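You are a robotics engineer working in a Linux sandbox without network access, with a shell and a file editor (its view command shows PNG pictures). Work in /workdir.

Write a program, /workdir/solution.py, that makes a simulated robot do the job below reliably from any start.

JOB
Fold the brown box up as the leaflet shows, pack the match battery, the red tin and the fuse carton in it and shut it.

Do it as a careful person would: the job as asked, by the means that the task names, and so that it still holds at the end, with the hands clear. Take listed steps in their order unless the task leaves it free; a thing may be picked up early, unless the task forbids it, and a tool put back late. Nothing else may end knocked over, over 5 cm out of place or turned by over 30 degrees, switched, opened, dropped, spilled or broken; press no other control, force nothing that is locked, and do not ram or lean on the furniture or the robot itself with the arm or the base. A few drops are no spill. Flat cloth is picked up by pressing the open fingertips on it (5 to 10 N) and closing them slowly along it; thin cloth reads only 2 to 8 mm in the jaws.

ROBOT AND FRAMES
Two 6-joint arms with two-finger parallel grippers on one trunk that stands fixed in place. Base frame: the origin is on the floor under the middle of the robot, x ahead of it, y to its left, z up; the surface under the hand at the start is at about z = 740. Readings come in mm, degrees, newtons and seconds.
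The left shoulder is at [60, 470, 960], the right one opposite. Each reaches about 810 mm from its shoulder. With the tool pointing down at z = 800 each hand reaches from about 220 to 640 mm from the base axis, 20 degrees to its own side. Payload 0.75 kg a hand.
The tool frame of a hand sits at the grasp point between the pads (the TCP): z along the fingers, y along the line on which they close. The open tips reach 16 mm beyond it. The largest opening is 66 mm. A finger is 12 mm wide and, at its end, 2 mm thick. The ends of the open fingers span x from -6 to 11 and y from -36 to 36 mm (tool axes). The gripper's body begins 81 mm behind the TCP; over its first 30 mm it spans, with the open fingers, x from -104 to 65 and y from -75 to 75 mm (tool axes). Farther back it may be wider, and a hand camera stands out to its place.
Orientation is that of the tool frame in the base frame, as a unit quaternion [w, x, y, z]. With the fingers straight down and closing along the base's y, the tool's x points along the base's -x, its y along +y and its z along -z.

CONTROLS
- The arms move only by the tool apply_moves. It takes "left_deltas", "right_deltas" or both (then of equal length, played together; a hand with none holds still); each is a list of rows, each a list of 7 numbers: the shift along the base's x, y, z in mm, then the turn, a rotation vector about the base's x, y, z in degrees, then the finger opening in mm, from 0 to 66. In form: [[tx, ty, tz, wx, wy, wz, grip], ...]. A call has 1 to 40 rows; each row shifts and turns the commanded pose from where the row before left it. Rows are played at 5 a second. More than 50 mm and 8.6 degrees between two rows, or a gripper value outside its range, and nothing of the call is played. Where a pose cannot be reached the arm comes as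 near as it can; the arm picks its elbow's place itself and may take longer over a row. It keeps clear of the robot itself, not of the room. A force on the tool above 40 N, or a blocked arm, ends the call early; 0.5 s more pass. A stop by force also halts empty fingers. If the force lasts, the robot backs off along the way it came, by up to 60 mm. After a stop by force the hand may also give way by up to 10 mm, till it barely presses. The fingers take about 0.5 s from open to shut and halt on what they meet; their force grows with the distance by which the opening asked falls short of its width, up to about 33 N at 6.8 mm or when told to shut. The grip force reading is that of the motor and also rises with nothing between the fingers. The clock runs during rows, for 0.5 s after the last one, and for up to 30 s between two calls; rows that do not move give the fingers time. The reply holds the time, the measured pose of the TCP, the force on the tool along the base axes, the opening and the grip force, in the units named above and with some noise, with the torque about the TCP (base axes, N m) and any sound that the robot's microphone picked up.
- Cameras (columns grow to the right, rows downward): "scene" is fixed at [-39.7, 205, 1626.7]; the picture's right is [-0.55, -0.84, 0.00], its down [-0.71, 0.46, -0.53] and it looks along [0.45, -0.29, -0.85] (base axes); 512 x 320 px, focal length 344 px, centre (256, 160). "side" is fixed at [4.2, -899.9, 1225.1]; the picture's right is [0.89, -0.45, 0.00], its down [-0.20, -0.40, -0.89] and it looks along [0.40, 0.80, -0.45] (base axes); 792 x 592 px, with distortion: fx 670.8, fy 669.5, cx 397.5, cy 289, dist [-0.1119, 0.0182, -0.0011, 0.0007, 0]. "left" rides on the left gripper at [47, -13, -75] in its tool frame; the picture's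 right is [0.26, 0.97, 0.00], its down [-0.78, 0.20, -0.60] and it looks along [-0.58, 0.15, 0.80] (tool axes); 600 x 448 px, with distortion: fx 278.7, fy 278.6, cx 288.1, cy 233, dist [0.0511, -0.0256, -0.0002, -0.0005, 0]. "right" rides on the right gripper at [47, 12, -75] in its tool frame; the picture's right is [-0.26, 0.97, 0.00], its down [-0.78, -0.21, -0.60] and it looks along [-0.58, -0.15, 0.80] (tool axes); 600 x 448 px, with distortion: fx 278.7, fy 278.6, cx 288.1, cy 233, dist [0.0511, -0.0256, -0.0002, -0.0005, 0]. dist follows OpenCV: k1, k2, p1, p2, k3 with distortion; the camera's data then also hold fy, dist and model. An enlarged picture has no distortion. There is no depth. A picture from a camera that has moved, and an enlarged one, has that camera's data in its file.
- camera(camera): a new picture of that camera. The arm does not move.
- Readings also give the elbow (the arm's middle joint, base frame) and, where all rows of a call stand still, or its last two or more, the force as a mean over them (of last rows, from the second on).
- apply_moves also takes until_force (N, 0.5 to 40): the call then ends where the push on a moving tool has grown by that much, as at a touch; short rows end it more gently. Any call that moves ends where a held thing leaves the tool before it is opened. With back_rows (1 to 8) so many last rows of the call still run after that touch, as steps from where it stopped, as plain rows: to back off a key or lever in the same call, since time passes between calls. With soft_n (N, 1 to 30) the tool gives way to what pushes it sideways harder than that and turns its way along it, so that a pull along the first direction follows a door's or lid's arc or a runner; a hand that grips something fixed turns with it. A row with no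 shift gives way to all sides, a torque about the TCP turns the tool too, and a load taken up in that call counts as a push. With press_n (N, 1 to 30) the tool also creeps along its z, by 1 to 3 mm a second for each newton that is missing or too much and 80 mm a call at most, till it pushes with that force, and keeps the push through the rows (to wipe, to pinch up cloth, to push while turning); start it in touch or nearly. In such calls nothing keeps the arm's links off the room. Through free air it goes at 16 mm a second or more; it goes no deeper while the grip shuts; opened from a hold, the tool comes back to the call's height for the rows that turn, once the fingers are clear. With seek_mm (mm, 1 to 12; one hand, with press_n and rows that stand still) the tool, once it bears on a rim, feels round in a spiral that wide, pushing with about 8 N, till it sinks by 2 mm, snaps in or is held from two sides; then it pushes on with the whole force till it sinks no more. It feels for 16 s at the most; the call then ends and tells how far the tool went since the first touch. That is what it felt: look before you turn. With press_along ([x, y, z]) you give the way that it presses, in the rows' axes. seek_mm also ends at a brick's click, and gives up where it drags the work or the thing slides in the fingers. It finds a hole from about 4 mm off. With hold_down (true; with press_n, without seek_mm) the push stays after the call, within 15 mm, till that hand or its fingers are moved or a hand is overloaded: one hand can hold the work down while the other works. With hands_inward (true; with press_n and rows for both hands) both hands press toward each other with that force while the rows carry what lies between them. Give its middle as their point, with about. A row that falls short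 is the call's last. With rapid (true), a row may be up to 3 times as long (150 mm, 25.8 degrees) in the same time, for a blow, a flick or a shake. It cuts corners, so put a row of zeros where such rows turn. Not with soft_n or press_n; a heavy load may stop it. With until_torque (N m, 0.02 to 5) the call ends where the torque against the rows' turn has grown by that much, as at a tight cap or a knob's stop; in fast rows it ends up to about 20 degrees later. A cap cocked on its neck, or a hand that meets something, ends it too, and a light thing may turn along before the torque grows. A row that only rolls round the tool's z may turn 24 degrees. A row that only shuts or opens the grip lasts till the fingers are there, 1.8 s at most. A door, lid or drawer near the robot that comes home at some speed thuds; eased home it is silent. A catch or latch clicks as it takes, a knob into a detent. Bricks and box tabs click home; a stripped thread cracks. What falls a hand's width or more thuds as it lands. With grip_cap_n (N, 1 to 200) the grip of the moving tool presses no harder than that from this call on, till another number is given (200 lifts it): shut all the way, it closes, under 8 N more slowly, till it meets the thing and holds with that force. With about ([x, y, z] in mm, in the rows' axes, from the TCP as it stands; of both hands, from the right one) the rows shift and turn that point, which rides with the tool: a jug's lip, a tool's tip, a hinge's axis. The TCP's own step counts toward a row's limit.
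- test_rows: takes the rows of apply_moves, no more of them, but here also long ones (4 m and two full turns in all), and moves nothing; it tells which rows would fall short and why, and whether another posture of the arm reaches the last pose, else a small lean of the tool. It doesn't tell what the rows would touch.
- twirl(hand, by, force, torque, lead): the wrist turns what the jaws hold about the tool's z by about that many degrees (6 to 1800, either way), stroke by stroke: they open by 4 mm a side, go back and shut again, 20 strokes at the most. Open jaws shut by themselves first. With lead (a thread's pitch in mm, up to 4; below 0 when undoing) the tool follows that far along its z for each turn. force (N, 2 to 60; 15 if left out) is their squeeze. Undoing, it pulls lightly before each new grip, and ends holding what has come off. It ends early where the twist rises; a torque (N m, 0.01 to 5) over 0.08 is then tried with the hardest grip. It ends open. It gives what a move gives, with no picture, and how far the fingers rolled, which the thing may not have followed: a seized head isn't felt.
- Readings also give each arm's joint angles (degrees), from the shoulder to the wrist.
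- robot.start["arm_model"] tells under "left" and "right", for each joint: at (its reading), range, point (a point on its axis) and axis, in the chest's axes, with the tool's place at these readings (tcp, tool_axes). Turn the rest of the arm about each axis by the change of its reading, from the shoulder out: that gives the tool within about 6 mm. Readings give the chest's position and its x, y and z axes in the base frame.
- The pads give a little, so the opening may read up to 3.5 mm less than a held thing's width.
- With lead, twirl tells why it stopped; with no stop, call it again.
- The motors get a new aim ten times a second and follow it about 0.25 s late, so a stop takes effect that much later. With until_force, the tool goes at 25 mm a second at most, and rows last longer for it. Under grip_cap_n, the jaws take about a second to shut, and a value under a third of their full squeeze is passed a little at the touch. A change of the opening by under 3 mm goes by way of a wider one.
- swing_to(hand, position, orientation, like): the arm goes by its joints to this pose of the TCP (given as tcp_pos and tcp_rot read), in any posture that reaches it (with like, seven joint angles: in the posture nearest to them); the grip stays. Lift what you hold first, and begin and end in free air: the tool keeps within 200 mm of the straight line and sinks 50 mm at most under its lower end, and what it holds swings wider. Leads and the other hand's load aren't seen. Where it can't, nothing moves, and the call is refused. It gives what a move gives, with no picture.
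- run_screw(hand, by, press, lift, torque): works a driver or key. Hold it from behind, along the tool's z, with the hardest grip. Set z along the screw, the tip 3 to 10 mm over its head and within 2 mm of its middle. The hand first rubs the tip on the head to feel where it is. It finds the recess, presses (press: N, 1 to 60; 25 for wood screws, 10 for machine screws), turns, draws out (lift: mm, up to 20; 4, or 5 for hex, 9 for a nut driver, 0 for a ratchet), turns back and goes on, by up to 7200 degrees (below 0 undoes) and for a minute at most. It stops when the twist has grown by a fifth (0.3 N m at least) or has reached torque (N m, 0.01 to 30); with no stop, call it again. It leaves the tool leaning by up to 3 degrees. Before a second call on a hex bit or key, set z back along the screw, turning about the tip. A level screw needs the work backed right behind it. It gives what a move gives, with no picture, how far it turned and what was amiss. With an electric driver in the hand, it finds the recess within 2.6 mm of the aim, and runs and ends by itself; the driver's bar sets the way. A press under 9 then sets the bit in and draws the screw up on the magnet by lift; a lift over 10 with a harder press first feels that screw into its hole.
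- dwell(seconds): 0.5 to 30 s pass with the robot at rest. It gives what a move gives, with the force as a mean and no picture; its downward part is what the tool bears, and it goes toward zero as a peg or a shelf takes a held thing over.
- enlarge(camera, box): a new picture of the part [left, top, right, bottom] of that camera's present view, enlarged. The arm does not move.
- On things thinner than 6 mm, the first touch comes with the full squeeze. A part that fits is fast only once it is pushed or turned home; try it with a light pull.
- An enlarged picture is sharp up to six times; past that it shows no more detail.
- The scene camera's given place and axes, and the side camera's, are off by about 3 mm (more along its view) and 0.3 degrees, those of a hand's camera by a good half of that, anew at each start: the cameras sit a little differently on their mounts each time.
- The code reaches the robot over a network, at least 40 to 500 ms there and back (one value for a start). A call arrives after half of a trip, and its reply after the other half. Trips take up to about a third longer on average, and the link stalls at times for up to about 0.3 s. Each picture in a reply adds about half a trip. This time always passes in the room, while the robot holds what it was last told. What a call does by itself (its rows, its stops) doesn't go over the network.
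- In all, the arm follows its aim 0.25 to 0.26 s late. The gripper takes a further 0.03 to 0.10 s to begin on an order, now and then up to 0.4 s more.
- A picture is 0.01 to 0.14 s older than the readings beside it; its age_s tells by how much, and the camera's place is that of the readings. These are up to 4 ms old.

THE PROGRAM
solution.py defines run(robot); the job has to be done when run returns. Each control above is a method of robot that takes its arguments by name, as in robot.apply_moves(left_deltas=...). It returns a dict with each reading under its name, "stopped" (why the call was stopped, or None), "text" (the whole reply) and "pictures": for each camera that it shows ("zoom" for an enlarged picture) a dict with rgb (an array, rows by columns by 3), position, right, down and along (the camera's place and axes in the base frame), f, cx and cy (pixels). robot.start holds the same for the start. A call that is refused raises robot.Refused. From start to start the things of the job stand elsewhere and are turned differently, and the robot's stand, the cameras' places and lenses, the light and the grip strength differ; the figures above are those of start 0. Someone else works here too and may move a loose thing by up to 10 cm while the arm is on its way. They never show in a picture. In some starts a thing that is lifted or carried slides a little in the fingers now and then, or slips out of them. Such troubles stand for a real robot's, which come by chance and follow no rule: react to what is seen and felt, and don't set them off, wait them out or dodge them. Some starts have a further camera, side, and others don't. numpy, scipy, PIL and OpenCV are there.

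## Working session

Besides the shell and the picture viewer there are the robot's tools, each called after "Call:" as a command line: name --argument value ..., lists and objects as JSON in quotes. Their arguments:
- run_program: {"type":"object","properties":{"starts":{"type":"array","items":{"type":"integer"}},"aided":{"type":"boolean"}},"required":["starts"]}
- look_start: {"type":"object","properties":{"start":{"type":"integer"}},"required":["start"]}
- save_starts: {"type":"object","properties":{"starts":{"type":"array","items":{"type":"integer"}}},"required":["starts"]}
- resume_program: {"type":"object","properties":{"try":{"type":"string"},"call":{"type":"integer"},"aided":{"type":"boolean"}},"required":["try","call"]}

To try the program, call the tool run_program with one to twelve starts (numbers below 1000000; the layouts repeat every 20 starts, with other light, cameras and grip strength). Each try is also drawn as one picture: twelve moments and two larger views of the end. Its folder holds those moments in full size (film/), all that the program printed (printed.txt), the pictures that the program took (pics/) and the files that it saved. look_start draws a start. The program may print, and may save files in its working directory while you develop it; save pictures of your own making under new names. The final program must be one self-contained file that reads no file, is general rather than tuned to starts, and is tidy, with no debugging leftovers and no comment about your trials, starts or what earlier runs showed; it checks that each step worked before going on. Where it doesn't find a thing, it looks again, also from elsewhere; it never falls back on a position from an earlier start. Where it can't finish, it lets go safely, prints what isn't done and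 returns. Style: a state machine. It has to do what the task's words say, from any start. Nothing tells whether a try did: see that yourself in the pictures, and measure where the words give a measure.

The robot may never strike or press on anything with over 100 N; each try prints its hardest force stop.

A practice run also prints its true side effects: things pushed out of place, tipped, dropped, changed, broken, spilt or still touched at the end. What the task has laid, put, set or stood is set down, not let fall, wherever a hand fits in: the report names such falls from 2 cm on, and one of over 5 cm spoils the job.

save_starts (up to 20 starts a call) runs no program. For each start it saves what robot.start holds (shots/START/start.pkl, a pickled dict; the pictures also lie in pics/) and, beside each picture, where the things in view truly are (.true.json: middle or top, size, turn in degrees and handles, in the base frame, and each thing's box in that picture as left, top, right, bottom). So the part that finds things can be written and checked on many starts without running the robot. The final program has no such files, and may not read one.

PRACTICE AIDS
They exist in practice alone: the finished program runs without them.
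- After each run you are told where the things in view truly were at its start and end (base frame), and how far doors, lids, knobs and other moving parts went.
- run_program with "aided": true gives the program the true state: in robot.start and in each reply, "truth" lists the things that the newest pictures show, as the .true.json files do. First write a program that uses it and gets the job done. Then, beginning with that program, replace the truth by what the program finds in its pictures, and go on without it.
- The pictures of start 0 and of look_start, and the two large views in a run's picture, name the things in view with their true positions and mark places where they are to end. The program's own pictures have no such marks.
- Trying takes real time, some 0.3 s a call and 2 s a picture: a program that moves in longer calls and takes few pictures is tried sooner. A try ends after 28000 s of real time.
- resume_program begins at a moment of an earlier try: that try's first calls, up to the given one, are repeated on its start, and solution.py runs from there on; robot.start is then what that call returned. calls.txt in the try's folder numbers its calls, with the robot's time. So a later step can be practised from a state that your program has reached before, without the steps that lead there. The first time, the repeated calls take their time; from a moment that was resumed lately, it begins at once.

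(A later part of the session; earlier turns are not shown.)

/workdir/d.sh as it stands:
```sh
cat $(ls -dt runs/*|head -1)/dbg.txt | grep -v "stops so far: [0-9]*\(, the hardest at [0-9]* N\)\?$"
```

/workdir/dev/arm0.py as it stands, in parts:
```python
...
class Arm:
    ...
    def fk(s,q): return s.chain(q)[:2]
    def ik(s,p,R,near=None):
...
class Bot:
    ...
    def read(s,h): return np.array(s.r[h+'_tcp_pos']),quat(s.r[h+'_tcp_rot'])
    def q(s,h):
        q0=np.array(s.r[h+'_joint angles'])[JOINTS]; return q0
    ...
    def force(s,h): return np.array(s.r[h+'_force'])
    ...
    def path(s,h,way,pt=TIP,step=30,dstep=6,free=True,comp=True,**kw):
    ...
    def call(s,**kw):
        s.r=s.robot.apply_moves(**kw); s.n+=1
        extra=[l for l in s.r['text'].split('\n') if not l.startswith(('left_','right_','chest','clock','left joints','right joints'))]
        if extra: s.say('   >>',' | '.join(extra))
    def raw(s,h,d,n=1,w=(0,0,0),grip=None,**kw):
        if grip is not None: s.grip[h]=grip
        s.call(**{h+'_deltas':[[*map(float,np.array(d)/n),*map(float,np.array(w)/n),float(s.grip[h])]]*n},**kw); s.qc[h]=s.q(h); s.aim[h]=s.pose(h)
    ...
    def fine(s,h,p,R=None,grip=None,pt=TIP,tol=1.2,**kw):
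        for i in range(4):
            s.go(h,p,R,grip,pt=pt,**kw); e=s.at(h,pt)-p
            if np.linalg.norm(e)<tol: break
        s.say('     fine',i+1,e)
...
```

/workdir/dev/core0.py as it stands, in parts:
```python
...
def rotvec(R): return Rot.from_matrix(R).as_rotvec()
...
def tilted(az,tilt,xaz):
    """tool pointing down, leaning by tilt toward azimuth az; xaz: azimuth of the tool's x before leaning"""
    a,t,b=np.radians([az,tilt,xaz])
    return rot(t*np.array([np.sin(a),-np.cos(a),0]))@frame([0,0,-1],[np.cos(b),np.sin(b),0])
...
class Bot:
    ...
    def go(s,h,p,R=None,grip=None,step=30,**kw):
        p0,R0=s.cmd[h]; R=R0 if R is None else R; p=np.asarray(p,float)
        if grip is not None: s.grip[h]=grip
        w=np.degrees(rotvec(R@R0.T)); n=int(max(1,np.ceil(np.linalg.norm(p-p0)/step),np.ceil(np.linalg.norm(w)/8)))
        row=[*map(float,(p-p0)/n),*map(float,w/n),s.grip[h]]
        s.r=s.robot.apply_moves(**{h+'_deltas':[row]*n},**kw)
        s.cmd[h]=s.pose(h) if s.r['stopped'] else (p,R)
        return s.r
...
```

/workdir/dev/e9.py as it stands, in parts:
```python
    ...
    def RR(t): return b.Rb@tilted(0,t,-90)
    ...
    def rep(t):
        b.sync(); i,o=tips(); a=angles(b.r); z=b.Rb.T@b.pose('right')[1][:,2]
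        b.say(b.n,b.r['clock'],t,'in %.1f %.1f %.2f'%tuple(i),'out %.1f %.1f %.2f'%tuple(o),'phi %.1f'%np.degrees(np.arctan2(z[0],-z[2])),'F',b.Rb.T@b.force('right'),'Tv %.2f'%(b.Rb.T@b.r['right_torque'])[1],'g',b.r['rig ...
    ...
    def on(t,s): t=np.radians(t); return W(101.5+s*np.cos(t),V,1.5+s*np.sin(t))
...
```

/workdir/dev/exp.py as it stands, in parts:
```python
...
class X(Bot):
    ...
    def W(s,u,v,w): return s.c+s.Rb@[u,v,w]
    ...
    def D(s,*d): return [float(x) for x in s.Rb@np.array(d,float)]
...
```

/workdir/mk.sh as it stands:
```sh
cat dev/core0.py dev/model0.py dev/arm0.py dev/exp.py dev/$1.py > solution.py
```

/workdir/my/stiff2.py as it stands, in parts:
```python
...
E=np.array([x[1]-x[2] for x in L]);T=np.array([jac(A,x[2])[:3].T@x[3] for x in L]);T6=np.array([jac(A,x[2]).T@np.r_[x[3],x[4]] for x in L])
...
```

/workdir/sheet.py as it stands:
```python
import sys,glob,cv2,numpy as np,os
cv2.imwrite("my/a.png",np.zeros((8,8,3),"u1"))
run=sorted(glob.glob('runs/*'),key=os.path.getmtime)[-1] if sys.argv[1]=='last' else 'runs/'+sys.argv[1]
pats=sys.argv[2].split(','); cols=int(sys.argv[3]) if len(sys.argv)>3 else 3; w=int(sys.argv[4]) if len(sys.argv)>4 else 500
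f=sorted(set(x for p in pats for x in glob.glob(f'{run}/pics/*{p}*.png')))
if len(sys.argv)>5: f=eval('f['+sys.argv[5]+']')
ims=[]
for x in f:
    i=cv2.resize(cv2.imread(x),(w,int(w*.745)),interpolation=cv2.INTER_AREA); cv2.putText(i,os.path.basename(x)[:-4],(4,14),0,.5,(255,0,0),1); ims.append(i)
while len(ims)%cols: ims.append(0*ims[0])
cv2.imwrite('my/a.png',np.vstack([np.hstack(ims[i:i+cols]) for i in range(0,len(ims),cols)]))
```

Call:
resume_program --try "021_start15" --call 17 --aided true

```text
start 15: the program ran to its end; ended at 50 s after 11 calls; force stops 0; side effects: spares box is still touched; spares box left side is still touched; picture: runs/023_start15/film.png
truly, at the start (base frame, mm): brown box middle [316.0, -6.0, 741.0], turned 174.0 degrees; match battery middle [346.0, 224.0, 749.0], turned -81.0 degrees; brown box inside top [316.0, -8.0, 743.0], turned 174.0 degrees; red tin middle [516.0, 372.0, 751.0], turned 127.0 degrees; fuse carton middle [517.0, 255.0, 750.0], turned 170.0 degrees; brown box right side middle [189.0, 7.0, 741.0], turned to 0.0 degrees (shut 90.0, open 0.0); brown box front wall middle [327.0, 106.0, 741.0], turned to -0.0 degrees (shut 90.0, open 0.0); brown box back wall middle [304.0, -118.0, 741.0], turned to -0.0 degrees (shut 90.0, open 0.0); brown box wall top middle [330.0, 134.0, 741.0], turned to -0.0 degrees (shut 90.0, open 0.0); brown box right front ear middle [201.0, 119.0, 741.0], turned to -0.0 degrees (shut 90.0, open 0.0); brown box right back ear middle [178.0, -104.0, 741.0], turned to 0.0 degrees (shut 90.0, open 0.0); brown box left side middle [442.0, -19.0, 741.0], turned to 0.0 degrees (shut 90.0, open 0.0); brown box inner wall middle [333.0, 163.0, 741.0], turned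 to -0.0 degrees (shut 90.0, open 0.0); brown box left front ear middle [453.0, 93.0, 741.0], turned to -0.0 degrees (shut 90.0, open 0.0); brown box left back ear middle [431.0, -130.0, 741.0], turned to 0.0 degrees (shut 90.0, open 0.0); brown box lid middle [294.0, -224.0, 741.0], turned to 0.0 degrees (shut 90.0, open 0.0)
truly, at the end (base frame, mm): brown box middle [319.0, -152.0, 741.0], turned 173.0 degrees; match battery middle [346.0, 224.0, 749.0], turned -81.0 degrees; brown box inside top [318.0, -154.0, 743.0], turned 173.0 degrees; red tin middle [516.0, 372.0, 751.0], turned 127.0 degrees; fuse carton middle [517.0, 255.0, 750.0], turned 170.0 degrees; brown box left side middle [443.0, -168.0, 750.0], turned to 19.8 degrees (shut 90.0, open 0.0); brown box left front ear middle [457.0, -56.0, 750.0], turned to 0.0 degrees (shut 90.0, open 0.0); brown box left back ear middle [429.0, -278.0, 750.0], turned to 0.4 degrees (shut 90.0, open 0.0); brown box front wall middle [333.0, -41.0, 742.0], turned to 0.1 degrees (shut 90.0, open 0.0); brown box back wall middle [305.0, -263.0, 742.0], turned to 0.1 degrees (shut 90.0, open 0.0); brown box wall top middle [336.0, -12.0, 742.0], turned to 0.0 degrees (shut 90.0, open 0.0); brown box inner wall middle [340.0, 16.0, 742.0], turned to 0.0 degrees (shut 90.0, open 0.0); brown box right side middle [192.0, -136.0, 742.0], turned to 0.4 degrees (shut 90.0, open 0.0); brown box left lid wing middle [407.0, -387.0, 742.0], turned to 0.1 degrees (shut 90.0, open 0.0); brown box lid middle [291.0, -370.0, 742.0], turned to -0.1 degrees (shut 90.0, open 0.0); brown box right front ear middle [207.0, -25.0, 742.0], turned to 0.2 degrees (shut 90.0, open 0.0)
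truly, parts that move: brown box right side turns from 90 (shut) to 0 (open) degrees: 0 at the start, 0 to 0.4 on the way, 0.4 at the end; brown box front wall turns from 90 (shut) to 0 (open) degrees: -0 at the start, -0 to 0.2 on the way, 0.1 at the end; brown box back wall turns from 90 (shut) to 0 (open) degrees: -0 at the start, -0 to 0.2 on the way, 0.1 at the end; brown box wall top turns from 90 (shut) to 0 (open) degrees: -0 at the start, -0 to -0 on the way, 0 at the end; brown box right front ear turns from 90 (shut) to 0 (open) degrees: -0 at the start, -0 to 0.2 on the way, 0.2 at the end; brown box right back ear turns from 90 (shut) to 0 (open) degrees: 0 at the start, 0 to 0.1 on the way, 0.1 at the end; brown box left side turns from 90 (shut) to 0 (open) degrees: 0 at the start, 0 to 46 on the way, 19.8 at the end; brown box inner wall turns from 90 (shut) to 0 (open) degrees: -0 at the start, -0 to -0 on the way, 0 at the end
```

```bash
cd /workdir && sh d.sh; python3 sheet.py last zoom 5 320
```

```text
1 31.2 close in 91.0 1.2 0.76 out 150.8 1.8 -2.01 phi -2.7 F [-6.1 -5.1 25. ] Tv 0.90 g 59.9 16.3  [ 333. -155.] 0
2 32.7 pull in 91.2 1.4 0.80 out 150.8 1.9 -1.29 phi -2.0 F [ 1.7 -1.1 27.2] Tv 1.12 g 59.6 15.5 side+:0.9 [ 333. -155.] 0
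3 34.3 roll in 90.9 0.2 0.91 out 150.5 0.7 3.87 phi 2.8 F [ 4.3  0.6 27.9] Tv 1.17 g 59.7 15.3 side+:6.8 [ 333. -154.] 0
4 36.4 roll in 90.9 0.3 1.20 out 149.1 0.7 10.76 phi 9.3 F [ 8.7  2.7 26.1] Tv 1.10 g 59.0 15.7 side+:14.5 [ 333. -154.] 0
5 38.6 roll in 90.7 0.2 1.45 out 147.1 0.5 17.01 phi 15.4 F [10.4  4.8 27.7] Tv 0.90 g 58.5 15.4 side+:21.8 [ 333. -154.] 0
6 40.7 roll in 90.6 0.4 1.76 out 144.4 0.7 22.64 phi 21.2 F [12.9  5.1 27.3] Tv 0.66 g 57.7 16.2 side+:28.6 [ 333. -154.] 0
7 42.9 roll in 90.5 1.3 1.64 out 141.4 1.7 27.46 phi 26.9 F [14.3  6.2 28.2] Tv 0.46 g 57.1 15.6 side+:35.2 [ 331. -153.] 0
8 44.6 roll in 95.1 1.4 2.13 out 139.3 1.4 30.23 phi 32.4 F [12.2  3.2 24.8] Tv 0.36 g 52.4 11.7 side+:39.2 [ 326. -151.] 0
9 46.2 roll in 101.8 1.7 2.54 out 138.8 1.6 31.36 phi 37.9 F [ 9.1 -1.7 32. ] Tv 0.37 g 46.9 16.0 side+:40.5 [ 319. -151.] 0
10 47.9 roll in 101.0 1.7 2.75 out 135.0 1.4 35.05 phi 43.5 F [ 9.4  0.9 32.8] Tv 0.32 g 46.9 15.7 side+:46.0 [ 319. -151.] 0
11 49.9 roll in 99.7 0.4 0.82 out 99.7 0.4 0.82 phi 47.8 F [ 7.5  2.8 18.4] Tv -0.43 g 0.0 10.7 side+:19.8 [ 319. -152.] 0Traceback (most recent call last):
  File "/workdir/sheet.py", line 11, in <module>
    cv2.imwrite('my/a.png',np.vstack([np.hstack(ims[i:i+cols]) for i in range(0,len(ims),cols)]))
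                           ~~~~~~~~~^^^^^^^^^^^^^^^^^^^^^^^^^^^^^^^^^^^^^^^^^^^^^^^^^^^^^^^^^^^^
    return _nx.concatenate(arrs, 0, dtype=dtype, casting=casting)
           ~~~~~~~~~~~~~~~^^^^^^^^^^^^^^^^^^^^^^^^^^^^^^^^^^^^^^^
ValueError: need at least one array to concatenate
```

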